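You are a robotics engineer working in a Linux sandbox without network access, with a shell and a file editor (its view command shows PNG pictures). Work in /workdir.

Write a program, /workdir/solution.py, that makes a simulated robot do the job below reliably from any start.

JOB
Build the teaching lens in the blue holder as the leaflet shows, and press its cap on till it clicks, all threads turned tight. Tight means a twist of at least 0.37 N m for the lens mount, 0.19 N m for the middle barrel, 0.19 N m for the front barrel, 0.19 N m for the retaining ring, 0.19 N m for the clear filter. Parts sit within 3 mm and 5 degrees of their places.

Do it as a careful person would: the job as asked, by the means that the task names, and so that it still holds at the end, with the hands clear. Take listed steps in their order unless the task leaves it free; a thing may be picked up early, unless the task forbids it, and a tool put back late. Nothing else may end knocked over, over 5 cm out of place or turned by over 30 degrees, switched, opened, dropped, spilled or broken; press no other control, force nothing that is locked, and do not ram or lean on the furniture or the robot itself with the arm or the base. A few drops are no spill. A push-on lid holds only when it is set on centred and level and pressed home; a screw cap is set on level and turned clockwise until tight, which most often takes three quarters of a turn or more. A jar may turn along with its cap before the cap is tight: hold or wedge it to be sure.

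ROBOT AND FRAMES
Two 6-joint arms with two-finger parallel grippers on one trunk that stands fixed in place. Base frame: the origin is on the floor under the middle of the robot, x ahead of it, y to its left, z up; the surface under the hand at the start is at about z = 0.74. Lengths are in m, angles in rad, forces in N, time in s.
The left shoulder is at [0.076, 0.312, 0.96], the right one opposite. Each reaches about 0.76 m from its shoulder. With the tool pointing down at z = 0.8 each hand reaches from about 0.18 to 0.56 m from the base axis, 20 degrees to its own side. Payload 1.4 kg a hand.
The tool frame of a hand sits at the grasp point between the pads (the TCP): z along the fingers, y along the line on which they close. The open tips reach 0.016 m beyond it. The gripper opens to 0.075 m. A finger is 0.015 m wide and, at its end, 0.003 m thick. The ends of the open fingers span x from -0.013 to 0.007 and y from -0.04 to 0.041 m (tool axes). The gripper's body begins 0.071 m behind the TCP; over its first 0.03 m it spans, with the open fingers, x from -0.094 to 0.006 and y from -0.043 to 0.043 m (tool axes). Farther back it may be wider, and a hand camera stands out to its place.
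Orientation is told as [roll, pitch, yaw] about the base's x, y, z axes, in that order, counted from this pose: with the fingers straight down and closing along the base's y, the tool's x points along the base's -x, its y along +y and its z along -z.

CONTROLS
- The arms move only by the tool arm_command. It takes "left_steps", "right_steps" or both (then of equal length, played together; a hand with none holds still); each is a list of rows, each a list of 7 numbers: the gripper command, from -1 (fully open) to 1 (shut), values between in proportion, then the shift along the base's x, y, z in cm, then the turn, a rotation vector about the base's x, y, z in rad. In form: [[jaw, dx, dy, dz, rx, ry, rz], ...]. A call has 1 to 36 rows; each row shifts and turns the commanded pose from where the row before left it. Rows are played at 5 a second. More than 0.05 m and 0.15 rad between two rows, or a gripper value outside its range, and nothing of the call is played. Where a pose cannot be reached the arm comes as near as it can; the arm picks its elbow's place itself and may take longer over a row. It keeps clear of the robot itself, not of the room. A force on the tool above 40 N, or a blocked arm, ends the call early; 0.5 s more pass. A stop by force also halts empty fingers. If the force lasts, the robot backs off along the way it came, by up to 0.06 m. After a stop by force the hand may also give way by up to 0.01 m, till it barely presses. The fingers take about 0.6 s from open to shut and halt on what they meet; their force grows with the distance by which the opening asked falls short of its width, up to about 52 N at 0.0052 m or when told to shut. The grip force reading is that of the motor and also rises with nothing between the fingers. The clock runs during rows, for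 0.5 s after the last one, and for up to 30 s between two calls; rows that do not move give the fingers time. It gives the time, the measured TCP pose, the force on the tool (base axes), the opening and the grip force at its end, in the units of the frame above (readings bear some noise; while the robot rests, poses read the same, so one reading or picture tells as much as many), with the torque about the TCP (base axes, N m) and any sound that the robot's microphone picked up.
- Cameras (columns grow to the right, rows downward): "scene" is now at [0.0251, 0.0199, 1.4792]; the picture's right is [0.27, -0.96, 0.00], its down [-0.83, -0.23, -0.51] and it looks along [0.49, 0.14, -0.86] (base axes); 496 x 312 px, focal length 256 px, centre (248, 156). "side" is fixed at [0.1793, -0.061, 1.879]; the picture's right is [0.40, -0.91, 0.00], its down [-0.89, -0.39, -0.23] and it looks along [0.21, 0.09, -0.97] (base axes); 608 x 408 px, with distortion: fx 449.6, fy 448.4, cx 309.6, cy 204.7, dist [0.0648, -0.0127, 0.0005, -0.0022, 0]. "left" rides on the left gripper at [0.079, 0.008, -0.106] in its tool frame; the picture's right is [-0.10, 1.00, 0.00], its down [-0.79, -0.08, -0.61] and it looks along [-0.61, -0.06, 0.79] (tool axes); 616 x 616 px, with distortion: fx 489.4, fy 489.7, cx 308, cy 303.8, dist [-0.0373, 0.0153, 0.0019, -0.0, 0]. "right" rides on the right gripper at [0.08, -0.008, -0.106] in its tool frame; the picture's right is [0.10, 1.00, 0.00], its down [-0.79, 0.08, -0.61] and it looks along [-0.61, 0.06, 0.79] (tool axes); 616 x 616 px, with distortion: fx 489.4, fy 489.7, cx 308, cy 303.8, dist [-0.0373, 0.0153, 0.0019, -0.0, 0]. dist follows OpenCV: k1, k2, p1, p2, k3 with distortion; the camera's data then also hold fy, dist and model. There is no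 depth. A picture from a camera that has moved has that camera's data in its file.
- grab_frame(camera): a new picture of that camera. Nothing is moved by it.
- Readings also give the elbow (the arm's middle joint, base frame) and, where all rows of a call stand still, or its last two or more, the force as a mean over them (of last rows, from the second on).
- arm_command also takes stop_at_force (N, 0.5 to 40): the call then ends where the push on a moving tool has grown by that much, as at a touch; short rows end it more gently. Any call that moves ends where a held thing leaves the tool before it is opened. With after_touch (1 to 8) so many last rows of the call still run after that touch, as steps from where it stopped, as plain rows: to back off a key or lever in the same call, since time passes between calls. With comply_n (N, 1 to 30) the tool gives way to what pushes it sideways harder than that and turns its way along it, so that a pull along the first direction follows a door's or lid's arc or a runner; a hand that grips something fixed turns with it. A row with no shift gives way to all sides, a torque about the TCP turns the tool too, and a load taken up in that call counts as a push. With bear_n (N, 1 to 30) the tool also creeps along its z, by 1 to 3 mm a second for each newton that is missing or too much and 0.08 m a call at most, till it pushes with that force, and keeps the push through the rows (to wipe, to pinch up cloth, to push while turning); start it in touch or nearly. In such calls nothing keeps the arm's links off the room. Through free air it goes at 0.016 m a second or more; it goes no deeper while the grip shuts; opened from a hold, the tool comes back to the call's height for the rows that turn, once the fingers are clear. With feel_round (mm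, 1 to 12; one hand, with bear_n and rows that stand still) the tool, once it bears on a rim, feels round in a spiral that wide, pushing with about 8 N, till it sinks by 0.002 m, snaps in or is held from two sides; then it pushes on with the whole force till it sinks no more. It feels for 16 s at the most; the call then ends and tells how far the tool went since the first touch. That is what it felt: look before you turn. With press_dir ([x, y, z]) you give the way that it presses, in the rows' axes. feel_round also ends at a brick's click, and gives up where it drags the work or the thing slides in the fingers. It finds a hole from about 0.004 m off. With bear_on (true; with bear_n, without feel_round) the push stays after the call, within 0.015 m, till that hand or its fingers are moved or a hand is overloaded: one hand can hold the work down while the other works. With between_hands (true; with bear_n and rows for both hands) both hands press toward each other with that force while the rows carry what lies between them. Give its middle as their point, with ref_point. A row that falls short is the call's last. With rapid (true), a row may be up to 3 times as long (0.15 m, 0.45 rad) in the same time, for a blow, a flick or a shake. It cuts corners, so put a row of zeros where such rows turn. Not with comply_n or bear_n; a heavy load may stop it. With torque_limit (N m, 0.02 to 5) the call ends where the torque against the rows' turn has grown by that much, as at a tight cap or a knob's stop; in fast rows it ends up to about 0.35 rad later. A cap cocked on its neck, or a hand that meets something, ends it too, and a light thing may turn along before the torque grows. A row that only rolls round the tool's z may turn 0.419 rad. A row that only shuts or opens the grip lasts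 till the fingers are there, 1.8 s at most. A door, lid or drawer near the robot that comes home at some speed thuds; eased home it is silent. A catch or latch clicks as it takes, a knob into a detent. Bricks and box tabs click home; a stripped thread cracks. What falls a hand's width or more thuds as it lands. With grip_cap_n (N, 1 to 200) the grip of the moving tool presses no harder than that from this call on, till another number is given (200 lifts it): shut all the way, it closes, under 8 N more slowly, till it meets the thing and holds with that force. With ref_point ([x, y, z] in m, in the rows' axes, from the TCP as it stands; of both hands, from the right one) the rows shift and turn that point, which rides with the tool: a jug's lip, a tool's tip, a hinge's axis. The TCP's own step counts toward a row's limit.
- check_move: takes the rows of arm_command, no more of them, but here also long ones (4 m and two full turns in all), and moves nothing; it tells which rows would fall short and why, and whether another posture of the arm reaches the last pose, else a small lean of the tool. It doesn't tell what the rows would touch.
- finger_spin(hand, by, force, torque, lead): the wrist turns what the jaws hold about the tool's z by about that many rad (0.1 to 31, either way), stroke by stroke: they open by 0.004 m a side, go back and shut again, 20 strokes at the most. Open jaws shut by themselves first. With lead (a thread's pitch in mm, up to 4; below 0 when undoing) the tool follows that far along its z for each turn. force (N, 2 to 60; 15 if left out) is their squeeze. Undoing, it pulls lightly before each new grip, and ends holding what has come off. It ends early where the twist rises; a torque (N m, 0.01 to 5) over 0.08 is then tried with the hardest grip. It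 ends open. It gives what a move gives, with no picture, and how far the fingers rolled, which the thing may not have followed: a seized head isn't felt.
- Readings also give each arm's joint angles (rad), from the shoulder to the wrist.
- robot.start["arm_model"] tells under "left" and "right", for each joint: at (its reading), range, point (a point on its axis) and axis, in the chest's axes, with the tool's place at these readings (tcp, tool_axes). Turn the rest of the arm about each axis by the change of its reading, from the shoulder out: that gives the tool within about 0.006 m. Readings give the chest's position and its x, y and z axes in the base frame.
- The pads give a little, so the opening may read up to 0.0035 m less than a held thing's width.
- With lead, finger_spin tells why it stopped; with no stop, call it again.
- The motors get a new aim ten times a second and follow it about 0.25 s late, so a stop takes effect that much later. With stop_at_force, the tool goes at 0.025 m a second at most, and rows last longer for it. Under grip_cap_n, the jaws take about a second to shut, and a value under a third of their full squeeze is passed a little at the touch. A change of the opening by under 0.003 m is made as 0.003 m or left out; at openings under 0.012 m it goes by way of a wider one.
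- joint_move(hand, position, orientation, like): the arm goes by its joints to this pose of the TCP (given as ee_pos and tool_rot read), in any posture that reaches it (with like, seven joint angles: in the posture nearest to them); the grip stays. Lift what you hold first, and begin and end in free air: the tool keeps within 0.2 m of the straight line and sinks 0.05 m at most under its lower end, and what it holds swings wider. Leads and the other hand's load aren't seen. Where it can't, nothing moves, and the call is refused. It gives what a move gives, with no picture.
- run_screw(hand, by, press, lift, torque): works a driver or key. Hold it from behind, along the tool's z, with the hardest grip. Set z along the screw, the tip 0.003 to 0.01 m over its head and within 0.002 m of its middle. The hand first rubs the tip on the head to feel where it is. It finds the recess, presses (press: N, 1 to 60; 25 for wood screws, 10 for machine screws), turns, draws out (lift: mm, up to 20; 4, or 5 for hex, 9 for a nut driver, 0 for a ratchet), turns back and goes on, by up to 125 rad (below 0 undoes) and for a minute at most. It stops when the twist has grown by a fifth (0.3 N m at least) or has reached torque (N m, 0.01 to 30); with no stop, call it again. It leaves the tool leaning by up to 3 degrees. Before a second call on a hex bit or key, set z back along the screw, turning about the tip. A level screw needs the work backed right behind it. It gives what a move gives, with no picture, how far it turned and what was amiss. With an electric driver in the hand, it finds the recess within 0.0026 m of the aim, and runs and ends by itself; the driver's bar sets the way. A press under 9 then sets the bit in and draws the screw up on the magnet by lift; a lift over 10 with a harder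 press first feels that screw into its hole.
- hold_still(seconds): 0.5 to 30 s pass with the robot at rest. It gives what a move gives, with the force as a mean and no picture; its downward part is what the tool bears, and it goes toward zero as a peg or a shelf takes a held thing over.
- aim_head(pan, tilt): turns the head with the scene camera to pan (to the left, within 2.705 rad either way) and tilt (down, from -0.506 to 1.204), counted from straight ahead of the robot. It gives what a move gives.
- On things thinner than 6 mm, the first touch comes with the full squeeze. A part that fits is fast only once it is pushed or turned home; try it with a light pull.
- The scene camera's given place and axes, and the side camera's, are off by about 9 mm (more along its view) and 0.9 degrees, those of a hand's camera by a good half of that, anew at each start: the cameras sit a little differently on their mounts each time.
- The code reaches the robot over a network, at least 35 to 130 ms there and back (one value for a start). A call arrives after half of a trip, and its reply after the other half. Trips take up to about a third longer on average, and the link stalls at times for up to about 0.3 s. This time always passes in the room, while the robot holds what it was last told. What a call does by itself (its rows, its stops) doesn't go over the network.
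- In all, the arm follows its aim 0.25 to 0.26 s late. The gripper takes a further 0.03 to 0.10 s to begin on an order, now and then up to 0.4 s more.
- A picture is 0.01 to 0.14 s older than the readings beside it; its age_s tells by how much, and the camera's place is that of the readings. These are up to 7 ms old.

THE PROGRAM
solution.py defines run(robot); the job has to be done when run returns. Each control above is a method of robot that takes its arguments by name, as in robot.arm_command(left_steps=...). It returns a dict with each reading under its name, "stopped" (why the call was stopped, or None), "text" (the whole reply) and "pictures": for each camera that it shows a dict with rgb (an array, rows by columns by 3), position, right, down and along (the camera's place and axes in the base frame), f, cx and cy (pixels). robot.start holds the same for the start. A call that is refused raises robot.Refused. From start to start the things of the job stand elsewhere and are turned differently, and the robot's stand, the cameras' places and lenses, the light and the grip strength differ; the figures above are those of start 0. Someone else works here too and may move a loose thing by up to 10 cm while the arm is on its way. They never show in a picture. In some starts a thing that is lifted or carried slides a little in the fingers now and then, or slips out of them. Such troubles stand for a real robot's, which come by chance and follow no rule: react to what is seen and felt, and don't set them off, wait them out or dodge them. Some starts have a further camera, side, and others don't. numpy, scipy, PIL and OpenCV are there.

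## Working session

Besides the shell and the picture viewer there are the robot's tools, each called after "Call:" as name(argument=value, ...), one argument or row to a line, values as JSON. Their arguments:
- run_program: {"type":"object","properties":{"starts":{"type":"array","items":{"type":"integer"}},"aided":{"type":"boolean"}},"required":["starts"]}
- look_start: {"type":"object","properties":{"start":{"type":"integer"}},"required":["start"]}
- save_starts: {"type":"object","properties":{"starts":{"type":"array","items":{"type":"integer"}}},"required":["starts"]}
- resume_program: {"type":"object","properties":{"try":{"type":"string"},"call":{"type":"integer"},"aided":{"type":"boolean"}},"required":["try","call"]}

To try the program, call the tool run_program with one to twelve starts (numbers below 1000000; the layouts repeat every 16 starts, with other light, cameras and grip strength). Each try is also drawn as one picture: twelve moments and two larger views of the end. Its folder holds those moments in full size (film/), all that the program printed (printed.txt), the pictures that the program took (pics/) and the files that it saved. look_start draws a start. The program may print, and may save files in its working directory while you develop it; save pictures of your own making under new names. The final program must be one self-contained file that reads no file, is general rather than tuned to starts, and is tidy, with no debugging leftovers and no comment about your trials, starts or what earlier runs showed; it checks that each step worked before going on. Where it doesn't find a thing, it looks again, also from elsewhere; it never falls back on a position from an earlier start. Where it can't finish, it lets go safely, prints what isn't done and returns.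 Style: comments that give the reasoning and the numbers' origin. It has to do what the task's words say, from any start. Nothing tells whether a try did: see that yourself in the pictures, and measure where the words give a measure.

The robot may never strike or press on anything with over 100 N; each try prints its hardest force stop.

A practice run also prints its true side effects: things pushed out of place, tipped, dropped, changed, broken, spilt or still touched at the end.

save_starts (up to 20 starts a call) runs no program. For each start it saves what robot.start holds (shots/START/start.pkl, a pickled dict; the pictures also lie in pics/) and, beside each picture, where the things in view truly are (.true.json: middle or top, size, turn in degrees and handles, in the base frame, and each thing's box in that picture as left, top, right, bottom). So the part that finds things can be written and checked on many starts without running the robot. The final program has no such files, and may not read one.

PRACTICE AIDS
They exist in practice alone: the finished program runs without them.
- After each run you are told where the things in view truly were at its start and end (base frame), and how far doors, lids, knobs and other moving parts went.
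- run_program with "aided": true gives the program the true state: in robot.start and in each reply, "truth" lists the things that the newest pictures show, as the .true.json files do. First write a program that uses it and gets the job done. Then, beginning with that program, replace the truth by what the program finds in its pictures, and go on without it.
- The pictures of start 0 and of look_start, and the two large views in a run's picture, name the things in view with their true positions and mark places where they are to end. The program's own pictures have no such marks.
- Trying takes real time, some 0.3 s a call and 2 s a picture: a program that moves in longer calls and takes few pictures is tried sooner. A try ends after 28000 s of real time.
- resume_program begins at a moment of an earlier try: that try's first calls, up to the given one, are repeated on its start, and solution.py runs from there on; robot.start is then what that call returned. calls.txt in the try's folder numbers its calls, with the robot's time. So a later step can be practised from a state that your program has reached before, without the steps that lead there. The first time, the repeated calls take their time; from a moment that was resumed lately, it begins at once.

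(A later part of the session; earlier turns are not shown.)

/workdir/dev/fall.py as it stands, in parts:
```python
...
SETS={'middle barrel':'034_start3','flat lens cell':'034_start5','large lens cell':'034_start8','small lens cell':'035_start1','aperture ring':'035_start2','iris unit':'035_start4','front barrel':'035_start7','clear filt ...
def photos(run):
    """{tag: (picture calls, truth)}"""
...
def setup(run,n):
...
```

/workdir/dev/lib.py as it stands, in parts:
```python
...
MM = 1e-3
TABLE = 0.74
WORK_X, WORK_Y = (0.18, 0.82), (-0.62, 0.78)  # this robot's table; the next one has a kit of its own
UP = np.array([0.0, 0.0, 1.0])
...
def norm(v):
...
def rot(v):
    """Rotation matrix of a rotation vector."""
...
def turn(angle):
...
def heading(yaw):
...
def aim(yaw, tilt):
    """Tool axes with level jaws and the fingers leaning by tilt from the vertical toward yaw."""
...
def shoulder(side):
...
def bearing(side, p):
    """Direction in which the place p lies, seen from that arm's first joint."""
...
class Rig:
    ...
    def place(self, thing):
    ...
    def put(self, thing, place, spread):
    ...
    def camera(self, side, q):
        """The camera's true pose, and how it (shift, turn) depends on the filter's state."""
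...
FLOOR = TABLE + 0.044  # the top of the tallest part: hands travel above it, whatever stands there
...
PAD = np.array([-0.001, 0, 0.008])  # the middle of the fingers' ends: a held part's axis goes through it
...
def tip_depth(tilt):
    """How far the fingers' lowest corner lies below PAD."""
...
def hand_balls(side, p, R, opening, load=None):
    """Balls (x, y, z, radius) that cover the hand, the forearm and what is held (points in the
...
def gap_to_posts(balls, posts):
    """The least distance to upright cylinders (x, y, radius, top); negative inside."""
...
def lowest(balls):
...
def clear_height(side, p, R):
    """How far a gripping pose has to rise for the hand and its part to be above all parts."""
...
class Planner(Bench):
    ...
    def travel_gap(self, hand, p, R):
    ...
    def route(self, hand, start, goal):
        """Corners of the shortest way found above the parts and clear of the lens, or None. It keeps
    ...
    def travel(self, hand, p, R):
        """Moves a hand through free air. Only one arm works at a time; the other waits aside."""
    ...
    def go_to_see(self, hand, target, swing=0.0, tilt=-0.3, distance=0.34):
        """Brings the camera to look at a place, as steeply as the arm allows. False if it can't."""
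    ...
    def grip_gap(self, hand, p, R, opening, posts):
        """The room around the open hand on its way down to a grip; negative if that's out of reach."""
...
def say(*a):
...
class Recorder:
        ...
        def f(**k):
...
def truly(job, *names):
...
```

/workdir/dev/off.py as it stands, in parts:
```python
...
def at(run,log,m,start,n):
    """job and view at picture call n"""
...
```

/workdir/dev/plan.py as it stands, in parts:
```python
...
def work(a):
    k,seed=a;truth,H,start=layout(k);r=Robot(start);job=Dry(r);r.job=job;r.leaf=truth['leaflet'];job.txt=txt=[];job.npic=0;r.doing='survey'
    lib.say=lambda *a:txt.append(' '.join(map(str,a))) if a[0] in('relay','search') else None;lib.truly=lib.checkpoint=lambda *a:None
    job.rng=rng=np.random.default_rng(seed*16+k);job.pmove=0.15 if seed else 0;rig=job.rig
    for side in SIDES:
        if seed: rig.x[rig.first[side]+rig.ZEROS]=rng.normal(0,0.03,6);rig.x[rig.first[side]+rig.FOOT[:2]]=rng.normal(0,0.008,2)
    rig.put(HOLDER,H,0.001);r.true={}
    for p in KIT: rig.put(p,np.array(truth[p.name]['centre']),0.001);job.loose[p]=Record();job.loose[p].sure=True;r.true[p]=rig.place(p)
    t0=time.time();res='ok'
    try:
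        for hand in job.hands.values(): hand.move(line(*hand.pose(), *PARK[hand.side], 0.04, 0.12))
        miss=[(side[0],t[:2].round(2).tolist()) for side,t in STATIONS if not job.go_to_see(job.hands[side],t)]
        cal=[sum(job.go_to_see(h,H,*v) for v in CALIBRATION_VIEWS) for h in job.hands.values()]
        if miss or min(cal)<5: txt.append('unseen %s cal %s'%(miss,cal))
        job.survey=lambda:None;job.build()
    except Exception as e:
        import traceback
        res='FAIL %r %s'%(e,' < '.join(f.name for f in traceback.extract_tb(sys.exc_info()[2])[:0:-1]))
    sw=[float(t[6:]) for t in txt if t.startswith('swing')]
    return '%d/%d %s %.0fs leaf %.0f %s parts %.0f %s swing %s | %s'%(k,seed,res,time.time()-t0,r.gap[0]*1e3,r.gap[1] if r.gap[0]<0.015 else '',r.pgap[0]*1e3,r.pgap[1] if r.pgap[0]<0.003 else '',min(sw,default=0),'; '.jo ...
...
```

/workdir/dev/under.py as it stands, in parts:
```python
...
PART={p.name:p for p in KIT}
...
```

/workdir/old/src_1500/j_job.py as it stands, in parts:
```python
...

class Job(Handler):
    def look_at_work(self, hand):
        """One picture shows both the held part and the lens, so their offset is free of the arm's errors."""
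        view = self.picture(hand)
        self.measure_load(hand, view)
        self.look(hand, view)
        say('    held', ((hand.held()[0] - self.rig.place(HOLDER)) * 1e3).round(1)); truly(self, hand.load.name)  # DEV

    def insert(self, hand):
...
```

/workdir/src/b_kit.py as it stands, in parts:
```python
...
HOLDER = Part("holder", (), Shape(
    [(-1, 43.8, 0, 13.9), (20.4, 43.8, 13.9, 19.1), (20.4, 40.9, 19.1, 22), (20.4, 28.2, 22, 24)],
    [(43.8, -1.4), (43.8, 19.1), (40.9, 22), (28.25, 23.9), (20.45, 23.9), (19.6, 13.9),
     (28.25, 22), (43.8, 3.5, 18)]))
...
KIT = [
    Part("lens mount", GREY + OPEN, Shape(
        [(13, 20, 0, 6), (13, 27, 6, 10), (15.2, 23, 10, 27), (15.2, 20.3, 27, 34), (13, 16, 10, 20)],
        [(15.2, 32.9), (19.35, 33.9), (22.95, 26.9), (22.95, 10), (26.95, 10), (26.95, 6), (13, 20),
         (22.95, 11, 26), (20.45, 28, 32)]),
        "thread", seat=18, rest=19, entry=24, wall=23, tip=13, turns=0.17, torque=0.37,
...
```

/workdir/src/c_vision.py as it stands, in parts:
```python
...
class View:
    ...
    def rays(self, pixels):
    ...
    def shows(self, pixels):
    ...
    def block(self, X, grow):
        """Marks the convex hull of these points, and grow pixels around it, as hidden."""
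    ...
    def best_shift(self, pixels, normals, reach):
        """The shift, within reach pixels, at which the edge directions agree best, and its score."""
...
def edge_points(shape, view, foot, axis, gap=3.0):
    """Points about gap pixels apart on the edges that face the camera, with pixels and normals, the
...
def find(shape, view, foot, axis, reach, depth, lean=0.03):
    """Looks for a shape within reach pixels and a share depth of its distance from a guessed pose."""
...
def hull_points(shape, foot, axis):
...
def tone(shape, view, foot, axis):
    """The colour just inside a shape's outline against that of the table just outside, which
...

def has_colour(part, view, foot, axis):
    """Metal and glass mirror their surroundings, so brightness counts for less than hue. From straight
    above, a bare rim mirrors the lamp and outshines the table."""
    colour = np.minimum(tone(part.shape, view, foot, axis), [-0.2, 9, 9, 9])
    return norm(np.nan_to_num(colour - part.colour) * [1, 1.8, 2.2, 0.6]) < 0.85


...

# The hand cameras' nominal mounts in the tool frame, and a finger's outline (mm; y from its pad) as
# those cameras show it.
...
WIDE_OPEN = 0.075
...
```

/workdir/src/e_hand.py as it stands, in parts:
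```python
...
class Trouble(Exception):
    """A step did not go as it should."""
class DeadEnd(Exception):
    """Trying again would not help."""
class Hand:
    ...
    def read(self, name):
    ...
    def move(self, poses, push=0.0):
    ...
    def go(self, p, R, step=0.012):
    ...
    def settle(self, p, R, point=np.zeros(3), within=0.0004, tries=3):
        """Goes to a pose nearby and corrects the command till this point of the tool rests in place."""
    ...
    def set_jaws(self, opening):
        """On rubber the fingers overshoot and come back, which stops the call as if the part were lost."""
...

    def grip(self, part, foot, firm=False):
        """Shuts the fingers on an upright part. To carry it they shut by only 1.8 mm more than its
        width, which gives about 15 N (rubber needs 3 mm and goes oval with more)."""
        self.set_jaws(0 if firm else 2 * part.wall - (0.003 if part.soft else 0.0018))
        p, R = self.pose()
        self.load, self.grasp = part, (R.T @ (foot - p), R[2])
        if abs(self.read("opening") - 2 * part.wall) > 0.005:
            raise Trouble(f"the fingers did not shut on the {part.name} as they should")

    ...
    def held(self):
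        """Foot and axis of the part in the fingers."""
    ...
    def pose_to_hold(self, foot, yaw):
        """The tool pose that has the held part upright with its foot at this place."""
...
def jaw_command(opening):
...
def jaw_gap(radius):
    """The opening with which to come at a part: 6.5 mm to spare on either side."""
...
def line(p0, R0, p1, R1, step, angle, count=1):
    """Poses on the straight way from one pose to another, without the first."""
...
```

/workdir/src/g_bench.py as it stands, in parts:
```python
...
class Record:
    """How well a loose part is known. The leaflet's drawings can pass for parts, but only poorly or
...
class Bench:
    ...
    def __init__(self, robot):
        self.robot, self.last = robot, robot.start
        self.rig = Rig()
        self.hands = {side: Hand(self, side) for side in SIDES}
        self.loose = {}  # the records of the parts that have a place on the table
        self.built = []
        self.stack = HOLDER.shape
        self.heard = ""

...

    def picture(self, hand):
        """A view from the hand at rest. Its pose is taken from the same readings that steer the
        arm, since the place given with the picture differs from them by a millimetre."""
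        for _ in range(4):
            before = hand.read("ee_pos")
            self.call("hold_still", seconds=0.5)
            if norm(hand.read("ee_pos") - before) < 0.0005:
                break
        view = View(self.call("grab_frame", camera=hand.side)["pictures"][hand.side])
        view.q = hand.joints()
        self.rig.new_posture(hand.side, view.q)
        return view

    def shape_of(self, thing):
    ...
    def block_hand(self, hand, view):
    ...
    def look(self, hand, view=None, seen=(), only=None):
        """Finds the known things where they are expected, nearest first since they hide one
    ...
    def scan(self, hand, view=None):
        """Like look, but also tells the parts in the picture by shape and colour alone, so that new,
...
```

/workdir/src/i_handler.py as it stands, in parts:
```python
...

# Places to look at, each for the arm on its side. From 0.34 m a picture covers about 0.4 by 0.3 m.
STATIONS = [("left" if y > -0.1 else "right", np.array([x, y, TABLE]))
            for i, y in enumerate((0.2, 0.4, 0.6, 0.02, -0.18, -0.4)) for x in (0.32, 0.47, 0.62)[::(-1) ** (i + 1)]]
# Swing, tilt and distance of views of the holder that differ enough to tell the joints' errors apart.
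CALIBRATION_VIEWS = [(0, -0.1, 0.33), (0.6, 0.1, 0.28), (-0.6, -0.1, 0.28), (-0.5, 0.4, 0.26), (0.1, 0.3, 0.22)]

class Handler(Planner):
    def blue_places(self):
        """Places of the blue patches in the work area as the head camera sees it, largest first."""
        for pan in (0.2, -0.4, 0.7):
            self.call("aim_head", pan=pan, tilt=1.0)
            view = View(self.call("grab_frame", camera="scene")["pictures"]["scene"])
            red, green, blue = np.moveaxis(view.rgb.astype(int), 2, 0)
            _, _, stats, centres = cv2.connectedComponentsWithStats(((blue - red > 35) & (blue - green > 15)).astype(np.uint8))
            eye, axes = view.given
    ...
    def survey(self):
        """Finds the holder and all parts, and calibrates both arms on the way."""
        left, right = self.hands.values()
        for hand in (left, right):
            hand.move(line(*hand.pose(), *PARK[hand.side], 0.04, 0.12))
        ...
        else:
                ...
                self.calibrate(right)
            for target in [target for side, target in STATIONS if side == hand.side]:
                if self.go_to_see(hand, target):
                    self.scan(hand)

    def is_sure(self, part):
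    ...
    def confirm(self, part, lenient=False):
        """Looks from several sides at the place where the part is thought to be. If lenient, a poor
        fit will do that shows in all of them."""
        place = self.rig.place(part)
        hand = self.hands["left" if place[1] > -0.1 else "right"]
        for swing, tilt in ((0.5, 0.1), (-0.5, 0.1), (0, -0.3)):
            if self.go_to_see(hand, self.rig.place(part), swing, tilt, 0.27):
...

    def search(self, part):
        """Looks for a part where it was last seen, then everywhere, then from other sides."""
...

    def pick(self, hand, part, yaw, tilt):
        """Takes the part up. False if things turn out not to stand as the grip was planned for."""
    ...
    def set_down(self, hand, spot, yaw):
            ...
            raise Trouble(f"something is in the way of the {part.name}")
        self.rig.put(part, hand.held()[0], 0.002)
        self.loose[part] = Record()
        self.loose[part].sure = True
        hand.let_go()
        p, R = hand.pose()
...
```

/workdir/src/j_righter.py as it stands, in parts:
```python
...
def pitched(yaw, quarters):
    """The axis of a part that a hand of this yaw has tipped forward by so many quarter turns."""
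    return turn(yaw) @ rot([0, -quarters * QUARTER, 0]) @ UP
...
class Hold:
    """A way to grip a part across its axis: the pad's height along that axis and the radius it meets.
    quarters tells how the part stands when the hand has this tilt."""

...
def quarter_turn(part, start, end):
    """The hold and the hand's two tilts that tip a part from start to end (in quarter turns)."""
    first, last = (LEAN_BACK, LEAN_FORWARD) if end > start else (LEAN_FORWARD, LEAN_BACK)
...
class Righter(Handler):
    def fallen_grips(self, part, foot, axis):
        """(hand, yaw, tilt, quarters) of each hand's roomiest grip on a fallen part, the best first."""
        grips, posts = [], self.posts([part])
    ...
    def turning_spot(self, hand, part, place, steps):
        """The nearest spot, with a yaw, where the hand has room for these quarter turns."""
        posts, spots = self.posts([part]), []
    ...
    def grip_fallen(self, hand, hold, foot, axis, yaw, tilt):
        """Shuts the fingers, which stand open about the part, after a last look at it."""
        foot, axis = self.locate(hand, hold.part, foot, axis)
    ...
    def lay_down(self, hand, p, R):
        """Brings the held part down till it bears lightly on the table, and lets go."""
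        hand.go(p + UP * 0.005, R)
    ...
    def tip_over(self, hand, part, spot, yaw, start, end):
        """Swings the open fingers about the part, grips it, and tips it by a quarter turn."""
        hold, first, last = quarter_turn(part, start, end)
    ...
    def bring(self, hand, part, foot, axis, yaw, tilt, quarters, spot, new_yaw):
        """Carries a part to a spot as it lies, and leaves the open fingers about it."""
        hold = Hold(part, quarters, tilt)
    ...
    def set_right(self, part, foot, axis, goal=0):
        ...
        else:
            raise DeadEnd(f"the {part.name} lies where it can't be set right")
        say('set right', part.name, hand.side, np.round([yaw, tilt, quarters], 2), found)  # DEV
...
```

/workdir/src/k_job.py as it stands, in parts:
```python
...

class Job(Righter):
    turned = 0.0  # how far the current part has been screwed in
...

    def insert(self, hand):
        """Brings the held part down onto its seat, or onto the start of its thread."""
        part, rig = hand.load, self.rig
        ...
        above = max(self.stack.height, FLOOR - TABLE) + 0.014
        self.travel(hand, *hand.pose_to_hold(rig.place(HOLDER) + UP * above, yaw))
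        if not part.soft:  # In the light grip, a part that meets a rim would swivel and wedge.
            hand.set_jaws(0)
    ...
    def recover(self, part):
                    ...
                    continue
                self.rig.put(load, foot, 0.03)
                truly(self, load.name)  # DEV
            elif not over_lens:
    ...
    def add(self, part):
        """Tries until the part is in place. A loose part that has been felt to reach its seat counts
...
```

```bash
cd /workdir; git mv 2>/dev/null; mv src/i_handler.py src/j_handler.py; rm src/j_righter.py; cat > src/i_righter.py <<'E'
# ----------------------------------------------------------------------------------------------
# Setting a fallen part upright
# ----------------------------------------------------------------------------------------------

QUARTER = math.pi / 2
# With its pads 14 mm above the table, the hand can lean this far back and forward and still keep its
# rail and its camera 8 mm above it: just a quarter turn.
LEAN_BACK, LEAN_FORWARD = -0.68, -0.68 + QUARTER


def pitched(yaw, quarters):
    """The axis of a part that a hand of this yaw has tipped forward by so many quarter turns."""
    return turn(yaw) @ rot([0, -quarters * QUARTER, 0]) @ UP


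class Hold:
    """A way to grip a part across its axis: the pad's height along that axis and the radius it meets.
    quarters tells how the part stands when the hand has this tilt."""

    def __init__(self, part, quarters, tilt):
        shape = part.shape
        self.part, self.radius = part, max(part.wall, shape.radius)
        if quarters == 0:
            self.z, self.radius = part.tip + tip_depth(tilt), part.wall
        elif abs(quarters) == 2:  # The flanges are all within 14 mm of the foot.
            self.z = min(shape.height - 0.003, 0.014) - tip_depth(tilt)
        else:
            self.z = shape.rings[shape.rings[:, 1].argmax(), 2:].mean() * MM

    def pose(self, foot, axis, yaw, tilt):
        R = aim(yaw, tilt)
        return foot + axis * self.z - R @ PAD, R

    def pose_at(self, spot, yaw, quarters, tilt):
        axis = pitched(yaw, quarters)
        return self.pose(resting(self.part.shape, spot, axis), axis, yaw, tilt)


def quarter_turn(part, start, end):
    """The hold and the hand's two tilts that tip a part from start to end (in quarter turns)."""
    first, last = (LEAN_BACK, LEAN_FORWARD) if end > start else (LEAN_FORWARD, LEAN_BACK)
    return Hold(part, *((start, first) if start % 2 == 0 else (end, last))), first, last


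class Righter(Planner):
    def fit_resting(self, hand, view, part, foot, axis):
        """(fit, foot, axis) of a part that rests within 15 mm of this pose, or None."""
        eye, axes, _ = self.rig.camera(hand.side, view.q)
        reach = int(0.015 * view.f[0] / norm(foot - eye))
        fit = find(part.whole, view, (foot - eye) @ axes, axis @ axes, reach, 0.0, leeway(axis))
        if fit is None:
            return None
        # The distance is taken from the table, which is known better than the picture tells it.
        ray, axis = axes @ (fit.foot + fit.axis * part.shape.height / 2), axes @ fit.axis
        middle = eye + ray * (TABLE + middle_height(part.shape, axis) - eye[2]) / ray[2]
        return fit, resting(part.shape, middle, axis), axis

    def examine(self, part, place):
        """Foot and axis of the part at this place, or None if it isn't there. Some parts look nearly
        the same from both ends, so close views from three sides add up their evidence."""
        self.loose.pop(part, None)
        hand, attitudes = self.hand_for(place), resting_axes(part.shape)
        found = [[] for _ in attitudes]
        for swing in (0.7, 0, -0.7):
            if self.go_to_see(hand, place, swing, 0.2, 0.23):
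                view = self.picture(hand)
                self.look(hand, view)
                for fits, axis in zip(found, attitudes):
                    fits += filter(None, [self.fit_resting(hand, view, part, resting(part.shape, place, axis), axis)])
        say('  examine', part.name, place, [round(sum(f.evidence for f, _, _ in fits)) for fits in found])  # DEV
        best = max(found, key=lambda fits: sum(fit.evidence for fit, _, _ in fits))
        _, foot, axis = max(best, key=lambda pose: pose[0].score, default=(None, None, None))
        say('  best', found.index(best), [round(f.score, 2) for f, _, _ in best], foot, axis); truly(self, part.name)  # DEV
        if sum(fit.score > 0.45 and norm(other - foot) < 0.01 for fit, other, _ in best) < 2:
            return None
        return foot, axis

    def locate(self, hand, part, foot, axis):
        """The foot and axis of a part near where it is expected, from where the hand is."""
        view = self.picture(hand)
        self.look(hand, view)
        self.block_hand(hand, view)
        found = self.fit_resting(hand, view, part, foot, axis)
        say('  locate', part.name, found and ('%.2f' % found[0].score, ((found[1] - foot) * 1e3).round(1), found[2].round(2))); truly(self, part.name)  # DEV
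        if found is None or found[0].score < 0.4:
            raise Trouble(f"the {part.name} does not lie as expected")
        return found[1:]

    def hold_gap(self, hand, hold, pose, posts):
        """The room for a hold, with the fingers open and shut."""
        return min(self.grip_gap(hand, *pose, opening, posts) for opening in (jaw_gap(hold.radius), 2 * hold.radius))

    def fallen_grips(self, part, foot, axis):
        """(hand, yaw, tilt, quarters) of each hand's roomiest grip on a fallen part, the best first."""
        grips, posts = [], self.posts([part])
        for hand in self.hands.values():
            if abs(axis[2]) > 0.7:
                ways = [(bearing(hand.side, foot) + swing, 2 * int(axis[2] < 0)) for swing in np.arange(-1.5, 1.51, 0.3)]
            else:
                ways = [(math.atan2(-q * axis[1], -q * axis[0]), q) for q in (1, -1)]
            options = []
            for yaw, quarters in ways:
                for tilt in np.arange(LEAN_BACK + 0.1, LEAN_FORWARD + 0.01, 0.1):
                    hold = Hold(part, quarters, tilt)
                    gap = self.hold_gap(hand, hold, hold.pose(foot, axis, yaw, tilt), posts)
                    if gap > 0.002:
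                        options.append((min(gap, 0.012) - 0.003 * abs(tilt - 0.3), yaw, tilt, quarters))
            if options:
                grips.append((*max(options), hand.side))
        return [(self.hands[side], *grip) for _, *grip, side in sorted(grips, reverse=True)]

    def turning_spot(self, hand, part, place, steps):
        """The nearest spot, with a yaw, where the hand has room for these quarter turns."""
        posts, spots = self.posts([part]), []
        for reach in (0.28, 0.31, 0.34, 0.37, 0.4):
            for angle in np.arange(-0.9, 0.91, 0.1):
                spot = np.r_[shoulder(hand.side)[:2], TABLE] + heading(angle) * reach
                room = gap_to_posts(np.array([[*spot, part.shape.radius]]), posts)
                if room > 0.025 and spot[0] > 0.28 and -0.45 < spot[1] < 0.6:
                    spots.append((norm(spot - place) + 4 * max(0.0, 0.06 - room), tuple(spot)))

        def has_room(spot, yaw, start, end):
            hold, first, last = quarter_turn(part, start, end)
            a, b = hold.pose_at(spot, yaw, start, first), hold.pose_at(spot, yaw, end, last)
            return all(self.hold_gap(hand, hold, pose, posts) > 0.008 for pose in [a, b] + line(*a, *b, 1.0, 0.15))

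        for _, spot in sorted(spots):
            for yaw in bearing(hand.side, spot) + np.array([0.6, -0.6, 0.9, -0.9, 1.2, -1.2]):
                if all(has_room(np.array(spot), yaw, *step) for step in steps):
                    return np.array(spot), yaw
        return None

    def grip_fallen(self, hand, hold, foot, axis, yaw, tilt):
        """Shuts the fingers, which stand open about the part, after a last look at it."""
        part = hold.part
        foot, axis = self.locate(hand, part, foot, axis)
        hand.settle(*hold.pose(foot, axis, yaw, tilt), within=0.0007)
        hand.grip(part, foot, axis=axis, radius=hold.radius)

    def lay_down(self, hand, p, R):
        """Brings the held part down till it bears lightly on the table, and lets go."""
        hand.go(p + UP * 0.005, R)
        hand.settle(p + UP * 0.005, R, within=0.0008, tries=2)
        hand.move([(p, R)] * 3, push=1.5)
        hand.bias = np.zeros(6)
        hand.set_jaws(jaw_gap(hand.load.shape.radius))
        hand.load = None

    def tip_over(self, hand, part, spot, yaw, start, end):
        """Swings the open fingers about the part, grips it, and tips it by a quarter turn."""
        hold, first, last = quarter_turn(part, start, end)
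        axis = pitched(yaw, start)
        p, R = hold.pose_at(spot, yaw, start, first)
        now, axes = hand.pose()
        hand.move(line(now + UP * 0.004, axes, p + UP * 0.004, R, 0.012, 0.08) + [(p + UP * 0.004, R)])
        if start % 2:
            axis = max(resting_axes(part.shape, math.atan2(axis[1], axis[0])), key=axis.dot)
        self.grip_fallen(hand, hold, resting(part.shape, spot, axis), axis, yaw, first)
        # On the way round, the part's rim swings down by less than its radius.
        lift = UP * part.shape.radius * 0.8
        p, R = hand.pose()
        goal, axes = hold.pose_at(spot, yaw, end, last)
        hand.move([(p + lift, R)] * 2 + line(p + lift, R, goal + lift / 2, axes, 0.012, 0.08))
        self.lay_down(hand, goal, axes)

    def bring(self, hand, part, foot, axis, yaw, tilt, quarters, spot, new_yaw):
        """Carries a part to a spot as it lies, and leaves the open fingers about it."""
        hold = Hold(part, quarters, tilt)
        hand.jaw = jaw_command(jaw_gap(hold.radius))
        p, R = hold.pose(foot, axis, yaw, tilt)
        rise = UP * clear_height(hand.side, p, R)
        self.travel(hand, p + rise, R)
        foot, axis = self.locate(hand, part, foot, axis)
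        p = hold.pose(foot, axis, yaw, tilt)[0]
        hand.settle(p + rise, R, within=0.001, tries=2)
        hand.go(p + UP * 0.004, R)
        self.grip_fallen(hand, hold, foot, axis, yaw, tilt)
        hand.go(hand.pose()[0] + rise, R, step=0.02)
        p, R = hold.pose_at(spot, new_yaw, quarters, tilt)
        self.travel(hand, p + rise, R)
        self.lay_down(hand, p, R)

    def set_right(self, part, foot, axis, goal=0):
        """Stands a fallen part on its foot, by quarter turns at a free spot. Whatever comes of it, the
        part is left to be looked for anew where the hand last had it."""
        for hand, yaw, tilt, quarters in self.fallen_grips(part, foot, axis):
            way = 1 if goal > quarters else -1
            steps = [(q, q + way) for q in range(quarters, goal, way)]
            found = self.turning_spot(hand, part, foot, steps)
            if found:
                break
        else:
            raise DeadEnd(f"the {part.name} lies where it can't be set right")
        say('set right', part.name, hand.side, np.round([yaw, tilt, quarters], 2), found)  # DEV
        try:
            self.bring(hand, part, foot, axis, yaw, tilt, quarters, *found)
            for step in steps:
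                self.tip_over(hand, part, *found, *step)
        finally:
            p, R = hand.pose()
            self.lose(part, p + R @ PAD)
            hand.load, hand.bias = None, np.zeros(6)
            hand.set_jaws(jaw_gap(part.shape.radius))
            hand.go(p + UP * max(0.0, FLOOR + 0.02 - lowest(hand_balls(hand.side, p, R, WIDE_OPEN))), R, step=0.02)
        return hand, found[0]  # DEV


E
python3 - <<'E'
def edit(f,*pairs):
    s=open(f).read()
    for a,b in pairs:
        assert s.count(a)==1,(f,a)
        s=s.replace(a,b)
    open(f,'w').write(s)
s=open('src/c_vision.py').read()
a=s.index("def has_colour(");b=s.index("# The hand cameras' nominal")
s=s[:a]+'''def has_colour(part, view, foot, axis, fallen=False):
    """Metal and glass mirror their surroundings, so brightness counts for less than hue. From straight
    above, a bare rim mirrors the lamp and outshines the table."""
    colour = np.minimum(tone(part.shape, view, foot, axis), [-0.2, 9, 9, 9])
    return norm(np.nan_to_num(colour - part.colour) * [1, 1.8, 2.2, 0 if fallen else 0.6]) < 0.85


def in_work_area(place):
    return WORK_X[0] < place[0] < WORK_X[1] and WORK_Y[0] < place[1] < WORK_Y[1]


def middle_height(shape, axis):
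    """How high above the table the middle of a shape lies that rests with this axis."""
    radii, heights = shape.rings[:, 1:2] * MM, shape.rings[:, 2:] * MM - shape.height / 2
    return float(np.max(radii * norm(axis[:2]) - heights * axis[2]))


def resting(shape, place, axis):
    """The foot of a shape that rests on the table with its middle over this place."""
    return np.r_[place[:2], TABLE + middle_height(shape, axis)] - axis * shape.height / 2


def resting_axes(shape, yaw=0.0):
    """The ways a shape can rest: upright, upside down, and on its side in steps of 15 degrees. A flange
    makes it slope, by the angle that brings its middle lowest."""
    slopes = [rot([0, slope, 0]) @ heading(0) for slope in np.arange(0, 0.27, 0.02)]
    side = min(slopes, key=lambda axis: middle_height(shape, axis))
    return [UP, -UP] + [turn(yaw + k * math.pi / 12) @ side for k in range(24)]


def leeway(axis):
    """By how much the true axis may differ from one of the resting axes."""
    return 0.03 if abs(axis[2]) > 0.7 else 0.15


def on_table(view, camera, pixel, shape, axis):
    """The foot (camera frame) of a resting shape whose middle shows at the pixel; None if that lies
    outside the work area or too far off to tell parts apart."""
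    eye, axes = camera
    ray = axes @ view.rays(pixel)[0]
    if ray[2] > -0.1:
        return None
    foot = ray * (TABLE + middle_height(shape, axis) - eye[2]) / ray[2] - axis * shape.height / 2
    return foot @ axes if norm(foot) < 0.45 and in_work_area(eye + foot) else None


def identify(parts, view, camera, pixel, fallen):
    """Which of these parts stands (or has fallen) within about 3 cm of a pixel: (part, fit) or None."""
    found = []
    for part in parts:
        shape = part.whole if fallen else part.shape
        for attitude in resting_axes(shape)[1:] if fallen else [UP]:
            foot, axis = on_table(view, camera, pixel, shape, attitude), attitude @ camera[1]
            if foot is None:
                continue
            X, pixels, normals, _, _ = edge_points(shape, view, foot, axis, 6)
            if len(X) < 10:
                continue
            score, shift = view.best_shift(pixels, normals, int(0.036 * view.f[0] / norm(foot)))
            foot = on_table(view, camera, pixel + shift, shape, attitude)
            if score > 0.25 and foot is not None and has_colour(part, view, foot, axis, fallen):
                fit = find(shape, view, foot, axis, 6, 0.0, leeway(attitude))
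                if fit is not None and fit.score > 0.42 and has_colour(part, view, fit.foot, fit.axis, fallen):
                    found.append((part, fit))
    return max(found, key=lambda pair: pair[1].evidence, default=None)


def sightings(parts, view, camera, fallen=False):
    """Tries these parts wherever the unblocked part of a picture is rich in edges. Yields (part, fit)
    for each that shows nearly whole, or half of which fits beyond doubt."""
    parts, tried = list(parts), np.zeros_like(view.blocked)
    edges = np.linalg.norm(view.directions, axis=2)
    while parts:
        busy = cv2.GaussianBlur(cv2.resize(edges * (view.blocked == 0), None, fx=0.25, fy=0.25,
                                           interpolation=cv2.INTER_AREA), (0, 0), 3) * (tried[::4, ::4] == 0)
        _, peak, _, (column, row) = cv2.minMaxLoc(busy)
        if peak < 0.22:
            return
        pixel = np.array([4 * column + 2, 4 * row + 2])
        found = identify(parts, view, camera, pixel, fallen)
        if found is None:
            cv2.circle(tried, tuple(pixel.tolist()), 30, 1, -1)
            continue
        part, fit = found
        view.block(hull_points(part.shape, fit.foot, fit.axis), 4)
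        if fit.share > (0.5 if fit.score > 0.7 else 0.85):
            if not fallen:
                parts.remove(part)
            yield found


'''+s[b:]
open('src/c_vision.py','w').write(s)
edit('src/e_hand.py',('''    def grip(self, part, foot, firm=False):
        """Shuts the fingers on an upright part. To carry it they shut by only 1.8 mm more than its
        width, which gives about 15 N (rubber needs 3 mm and goes oval with more)."""
        self.set_jaws(0 if firm else 2 * part.wall - (0.003 if part.soft else 0.0018))
        p, R = self.pose()
        self.load, self.grasp = part, (R.T @ (foot - p), R[2])
        if abs(self.read("opening") - 2 * part.wall) > 0.005:
''','''    def grip(self, part, foot, firm=False, axis=UP, radius=None):
        """Shuts the fingers across a part's axis. To carry it they shut by only 1.8 mm more than its
        width, which gives about 15 N (rubber needs 3 mm and goes oval with more)."""
        width = 2 * (radius or part.wall)
        self.set_jaws(0 if firm else width - (0.003 if part.soft else 0.0018))
        p, R = self.pose()
        self.load, self.grasp = part, (R.T @ (foot - p), R.T @ axis)
        if abs(self.read("opening") - width) > 0.005:
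'''))
edit('src/g_bench.py',('''        self.built = []
''','''        self.dropped = set()  # parts that may not stand on their feet
        self.built = []
'''),('''    def picture(self, hand):
''','''    def hand_for(self, place):
        """The hand that looks at this place."""
        return self.hands["left" if place[1] > -0.1 else "right"]

    def note_standing(self, part, foot, spread):
        self.rig.put(part, foot, spread)
        self.loose[part] = Record()
        self.loose[part].sure = True
        self.dropped.discard(part)

    def lose(self, part, place):
        """Notes that a part has left the fingers above this place, and may lie anyhow."""
        self.rig.put(part, place, 0.03)
        self.loose.pop(part, None)
        self.dropped.add(part)

    def picture(self, hand):
'''))
s=open('src/j_handler.py').read()
a=s.index("    def search(");b=s.index("    def pick(")
s=s[:a]+'''    def stand_up(self, part, place):
        """Sets the part at this place on its foot if need be. False if it isn't there."""
        pose = self.examine(part, place)
        if pose and pose[1][2] > 0.7:
            self.note_standing(part, pose[0], 0.004)
        elif pose:
            self.set_right(part, *pose)
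        return pose is not None

    def search_from(self, hand, part, lenient):
        """Looks for a part, standing or fallen, from where the hand is, and follows up what shows."""
        self.loose.pop(part, None)
        view = self.picture(hand)
        seen = self.scan(hand, view)
        self.block_hand(hand, view)
        for thing, fit in seen.items():
            if thing is not part:
                view.block(hull_points(self.shape_of(thing), fit.foot, fit.axis), 3)
        eye, axes, _ = self.rig.camera(hand.side, view.q)
        if part in self.loose and self.confirm(part, lenient):
            return True
        fits = [fit for _, fit in sightings([part], view, (eye, axes), fallen=True) if fit.score > 0.48]
        fit = max(fits, key=lambda fit: fit.evidence, default=None)
        say('  fallen?', [('%.2f' % f.score, (eye + axes @ f.foot).round(3).tolist()) for f in fits])  # DEV
        return fit is not None and self.stand_up(part, eye + axes @ (fit.foot + fit.axis * part.shape.height / 2))

    def search(self, part):
        """Looks for a part where it was last seen, then everywhere, then from other sides."""
        last = self.rig.place(part)
        say('search', part.name, last, part in self.loose and self.loose[part].score)  # DEV
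        if in_work_area(last) and self.confirm(part):
            return
        stations = sorted(STATIONS, key=lambda station: norm(station - last))
        stations.sort(key=lambda station, first=self.hand_for(stations[0]): self.hand_for(station) is not first)
        for sweep, view in enumerate(((0, 0.0, 0.3), (0.7, -0.2, 0.27), (-0.7, 0.1, 0.27))):
            for target in [last] * in_work_area(last) + stations:
                hand = self.hand_for(target)
                if self.go_to_see(hand, target, *view) and self.search_from(hand, part, lenient=sweep == 2):
                    return
        self.loose.pop(part, None)
        raise DeadEnd(f"the {part.name} was not found")

    def take_stock(self):
        """Makes sure of every part that is left: each is also an obstacle, and only when all are
        accounted for can none have been taken for a similar one."""
        for _ in range(2 * len(KIT)):
            unsure = [part for part in KIT if part not in self.built and not self.is_sure(part)]
            dropped = [part for part in KIT if part not in self.built and part in self.dropped]
            if unsure:
                self.search(min(unsure, key=lambda part: part not in self.loose))
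            elif dropped:
                self.stand_up(dropped[0], self.rig.place(dropped[0]))
            else:
                return
        raise Trouble("the parts could not all be made out")

'''+s[b:]
open('src/j_handler.py','w').write(s)
edit('src/j_handler.py',("class Handler(Planner)","class Handler(Righter)"),
('''# Places to look at, each for the arm on its side. From 0.34 m a picture covers about 0.4 by 0.3 m.
STATIONS = [("left" if y > -0.1 else "right", np.array([x, y, TABLE]))
            for i, y in enumerate((0.2, 0.4, 0.6, 0.02, -0.18, -0.4)) for x in (0.32, 0.47, 0.62)[::(-1) ** (i + 1)]]
''','''# Places to look at. From 0.34 m a picture covers about 0.4 by 0.3 m.
STATIONS = [np.array([x, y, TABLE]) for i, y in enumerate((0.2, 0.4, 0.6, 0.02, -0.18, -0.4))
            for x in (0.32, 0.47, 0.62)[::(-1) ** (i + 1)]]
'''),
('''            for target in [target for side, target in STATIONS if side == hand.side]:
                if self.go_to_see(hand, target):
''','''            for target in STATIONS:
                if hand is self.hand_for(target) and self.go_to_see(hand, target):
'''),
('''        place = self.rig.place(part)
        hand = self.hands["left" if place[1] > -0.1 else "right"]
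''','''        hand = self.hand_for(self.rig.place(part))
'''),
('''        self.rig.put(part, hand.held()[0], 0.002)
        self.loose[part] = Record()
        self.loose[part].sure = True
''','''        self.note_standing(part, hand.held()[0], 0.002)
'''))
edit('src/k_job.py',("class Job(Righter)","class Job(Handler)"),("                self.rig.put(load, foot, 0.03)\n","                self.lose(load, foot)\n"),
('''        self.travel(hand, *hand.pose_to_hold(rig.place(HOLDER) + UP * above, yaw))
''','''        self.approach(hand, yaw)
        self.travel(hand, *hand.pose_to_hold(rig.place(HOLDER) + UP * above, yaw))
'''),
('''    def insert(self, hand):
''','''    def approach(self, hand, yaw):
        """Carries the part low, where a fall does little harm, till it is near a lens that has grown tall."""
        foot, base = hand.held()[0], self.rig.place(HOLDER)
        way = (foot - base) * [1, 1, 0]
        if self.stack.height > foot[2] - TABLE:
            for distance in np.arange(0.1, norm(way) - 0.04, 0.03):
                pose = hand.pose_to_hold(base + way / norm(way) * distance + UP * (FLOOR + 0.014 - TABLE), yaw)
                if self.travel_gap(hand, *pose) > 0.018 and self.route(hand, hand.pose(), pose) == [pose]:
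                    self.travel(hand, *pose)
                    return

    def insert(self, hand):
'''))
E
sed -i 's/self.route(hand, hand.pose(), pose) == \[pose\]/len(self.route(hand, hand.pose(), pose) or ()) == 1/' src/k_job.py
sed -i "s/miss=\[(side\[0\],t\[:2\].round(2).tolist()) for side,t in STATIONS if not job.go_to_see(job.hands\[side\],t)\]/miss=[t[:2].round(2).tolist() for t in STATIONS if not job.go_to_see(job.hand_for(t),t)]/" dev/plan.py
./build.sh dev/res.py dev/main.py; cd dev; export OMP_NUM_THREADS=1; cat > t66.py <<'E'
from t64 import *
def votes(job,hand,view,part,place):
    job.loose.pop(part,None);job.look(hand,view);r=[job.fit_resting(hand,view,part,resting(part.shape,place,a),a) for a in resting_axes(part.shape)]
    return r
def work(name):
    part=PART[name];run=SETS[name];s=''
    for tag,(calls,t) in photos(run).items():
        ev=[];sight=[];R=[]
        for n in calls:
            job,hand,view,off=setup(run,n);place=np.array(t['centre'])+off;r=votes(job,hand,view,part,place+[0.003,-0.003,0]);R.append(r);ev.append([x[0].evidence if x else 0 for x in r])
            t0=time.time();eye,axes,_=job.rig.camera(hand.side,view.q);F=[(f.score,norm(eye+axes@(f.foot+f.axis*part.shape.height/2)-place)) for _,f in sightings([part],view,(eye,axes),True)]
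            sight.append(' '.join('%.2f%s'%(a,'' if d<0.015 else '!') for a,d in F)+'(%.0fs)'%(time.time()-t0))
        E=np.sum(ev[1:4],0);k=E.argmax()
        s+='%s %s tilt %d: up %d inv %d lying %d opp %d, k %d scores %s err %s | %s\n'%(name[:7],tag[:3],t['tilt'],E[0],E[1],E[2:].max(),E[2+(E[2:].argmax()+np.arange(9,16))%24].max(),k,[r[k] and round(r[k][0].score,2) for r in R],
            [r[k] and round(1e3*norm(r[k][1]+r[k][2]*part.shape.height/2-place)) for r in R],', '.join(sight))
    return s
if __name__=='__main__':
    from multiprocessing import Pool
    for s in Pool(2).imap(work,SETS): print(s,end='',flush=True)
E
time python3 t66.py
```

```text
middle  inv tilt 180: up -21 inv 334 lying -120 opp -146, k 1 scores [0.76, 0.57, 0.55, 0.49, 0.73] err [0, 0, 1, 1, 0] | 0.76(12s), 0.57(17s), 0.55(23s), 0.55(19s), 0.73(5s)
middle  lyi tilt 99: up -203 inv -164 lying 288 opp -189, k 4 scores [0.51, 0.55, 0.42, 0.58, 0.55] err [2, 1, 1, 1, 1] | 0.50(12s), 0.55(17s), 0.49(22s), 0.58(19s), 0.55(4s)
flat le inv tilt 180: up -18 inv 358 lying 14 opp -20, k 1 scores [0.97, 0.75, 0.77, 0.77, 0.82] err [3, 4, 5, 4, 4] | 0.97(11s), 0.75(13s), 0.77(9s), 0.77(6s), 0.82 0.47! 0.49!(3s)
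flat le lyi tilt 90: up -72 inv -77 lying 177 opp 46, k 20 scores [0.38, 0.49, 0.52, 0.73, 0.58] err [4, 4, 1, 3, 3] | (15s), 0.48(16s), 0.52(12s), 0.73(10s), 0.51 0.50!(2s)
large l inv tilt 180: up 174 inv 418 lying -16 opp -46, k 1 scores [0.94, 0.92, 0.84, 0.88, 0.92] err [5, 7, 6, 6, 6] | 0.94(1s), 0.92(4s), 0.85(6s), 0.45(3s), 0.91(2s)
large l lyi tilt 90: up -130 inv -86 lying 378 opp 318, k 21 scores [0.72, 0.76, 0.71, 0.71, 0.62] err [5, 7, 7, 7, 5] | 0.69(2s), 0.76(5s), 0.67(7s), 0.72(6s), 0.80(2s)
small l inv tilt 180: up 155 inv 294 lying 21 opp -10, k 1 scores [0.89, 0.83, 0.84, 0.9, 0.88] err [2, 2, 1, 2, 2] | (8s), 0.83(6s), 0.84(7s), 0.91(5s), 0.88(2s)
small l lyi tilt 90: up -31 inv -17 lying 247 opp 229, k 10 scores [0.64, 0.68, 0.75, 0.75, 0.55] err [3, 1, 2, 2, 1] | 0.78(9s), 0.76(10s), 0.54(11s), 0.77(4s), 0.78(2s)
apertur inv tilt 180: up 243 inv 426 lying -99 opp -115, k 1 scores [0.79, 0.86, 0.52, 0.78, 0.83] err [7, 6, 6, 6, 6] | 0.79(4s), 0.67(8s), 0.53(7s), 0.78(6s), 0.83(1s)
apertur lyi tilt 180: up 221 inv 297 lying -131 opp -140, k 1 scores [0.8, 0.85, 0.49, 0.45, 0.83] err [6, 6, 6, 9, 6] | 0.80(4s), 0.70(7s), 0.81(9s), 0.78(8s), 0.83(1s)
iris un inv tilt 180: up 244 inv 363 lying -2 opp -40, k 1 scores [0.73, 0.89, 0.84, 0.86, 0.89] err [3, 3, 3, 3, 3] | 0.91(5s), 0.90(5s), 0.84(9s), 0.86(5s), 0.89(2s)
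iris un lyi tilt 90: up -95 inv -48 lying 330 opp 174, k 20 scores [0.7, 0.76, 0.69, 0.78, 0.67] err [3, 3, 3, 3, 3] | 0.67(6s), 0.76(5s), 0.72(10s), 0.77(6s), 0.67(2s)
front b inv tilt 180: up -15 inv 737 lying -93 opp -99, k 1 scores [0.73, 0.74, 0.73, 0.78, 0.69] err [3, 3, 4, 3, 3] | 0.73(21s), 0.74(26s), 0.73(30s), 0.78(24s), 0.69(10s)
front b lyi tilt 90: up -194 inv -163 lying 525 opp 76, k 10 scores [0.62, 0.51, 0.74, 0.8, 0.49] err [4, 4, 4, 4, 3] | 0.62(20s), 0.44(26s), 0.74(32s), 0.55(29s), 0.50(10s)
clear f inv tilt 180: up 141 inv 396 lying -133 opp -157, k 1 scores [0.74, 0.7, 0.57, 0.49, 0.57] err [2, 2, 2, 1, 2] | 0.79(13s), 0.47(11s), 0.66(14s), 0.52(14s), 0.58(3s)
clear f lyi tilt 90: up -223 inv -247 lying 133 opp 98, k 19 scores [0.25, 0.41, 0.48, 0.43, 0.46] err [11, 3, 3, 3, 2] | (20s), 0.44(19s), 0.44(20s), 0.43(15s), 0.44(4s)
real	7m34.886s
user	14m18.085s
sys	0m0.945s
```

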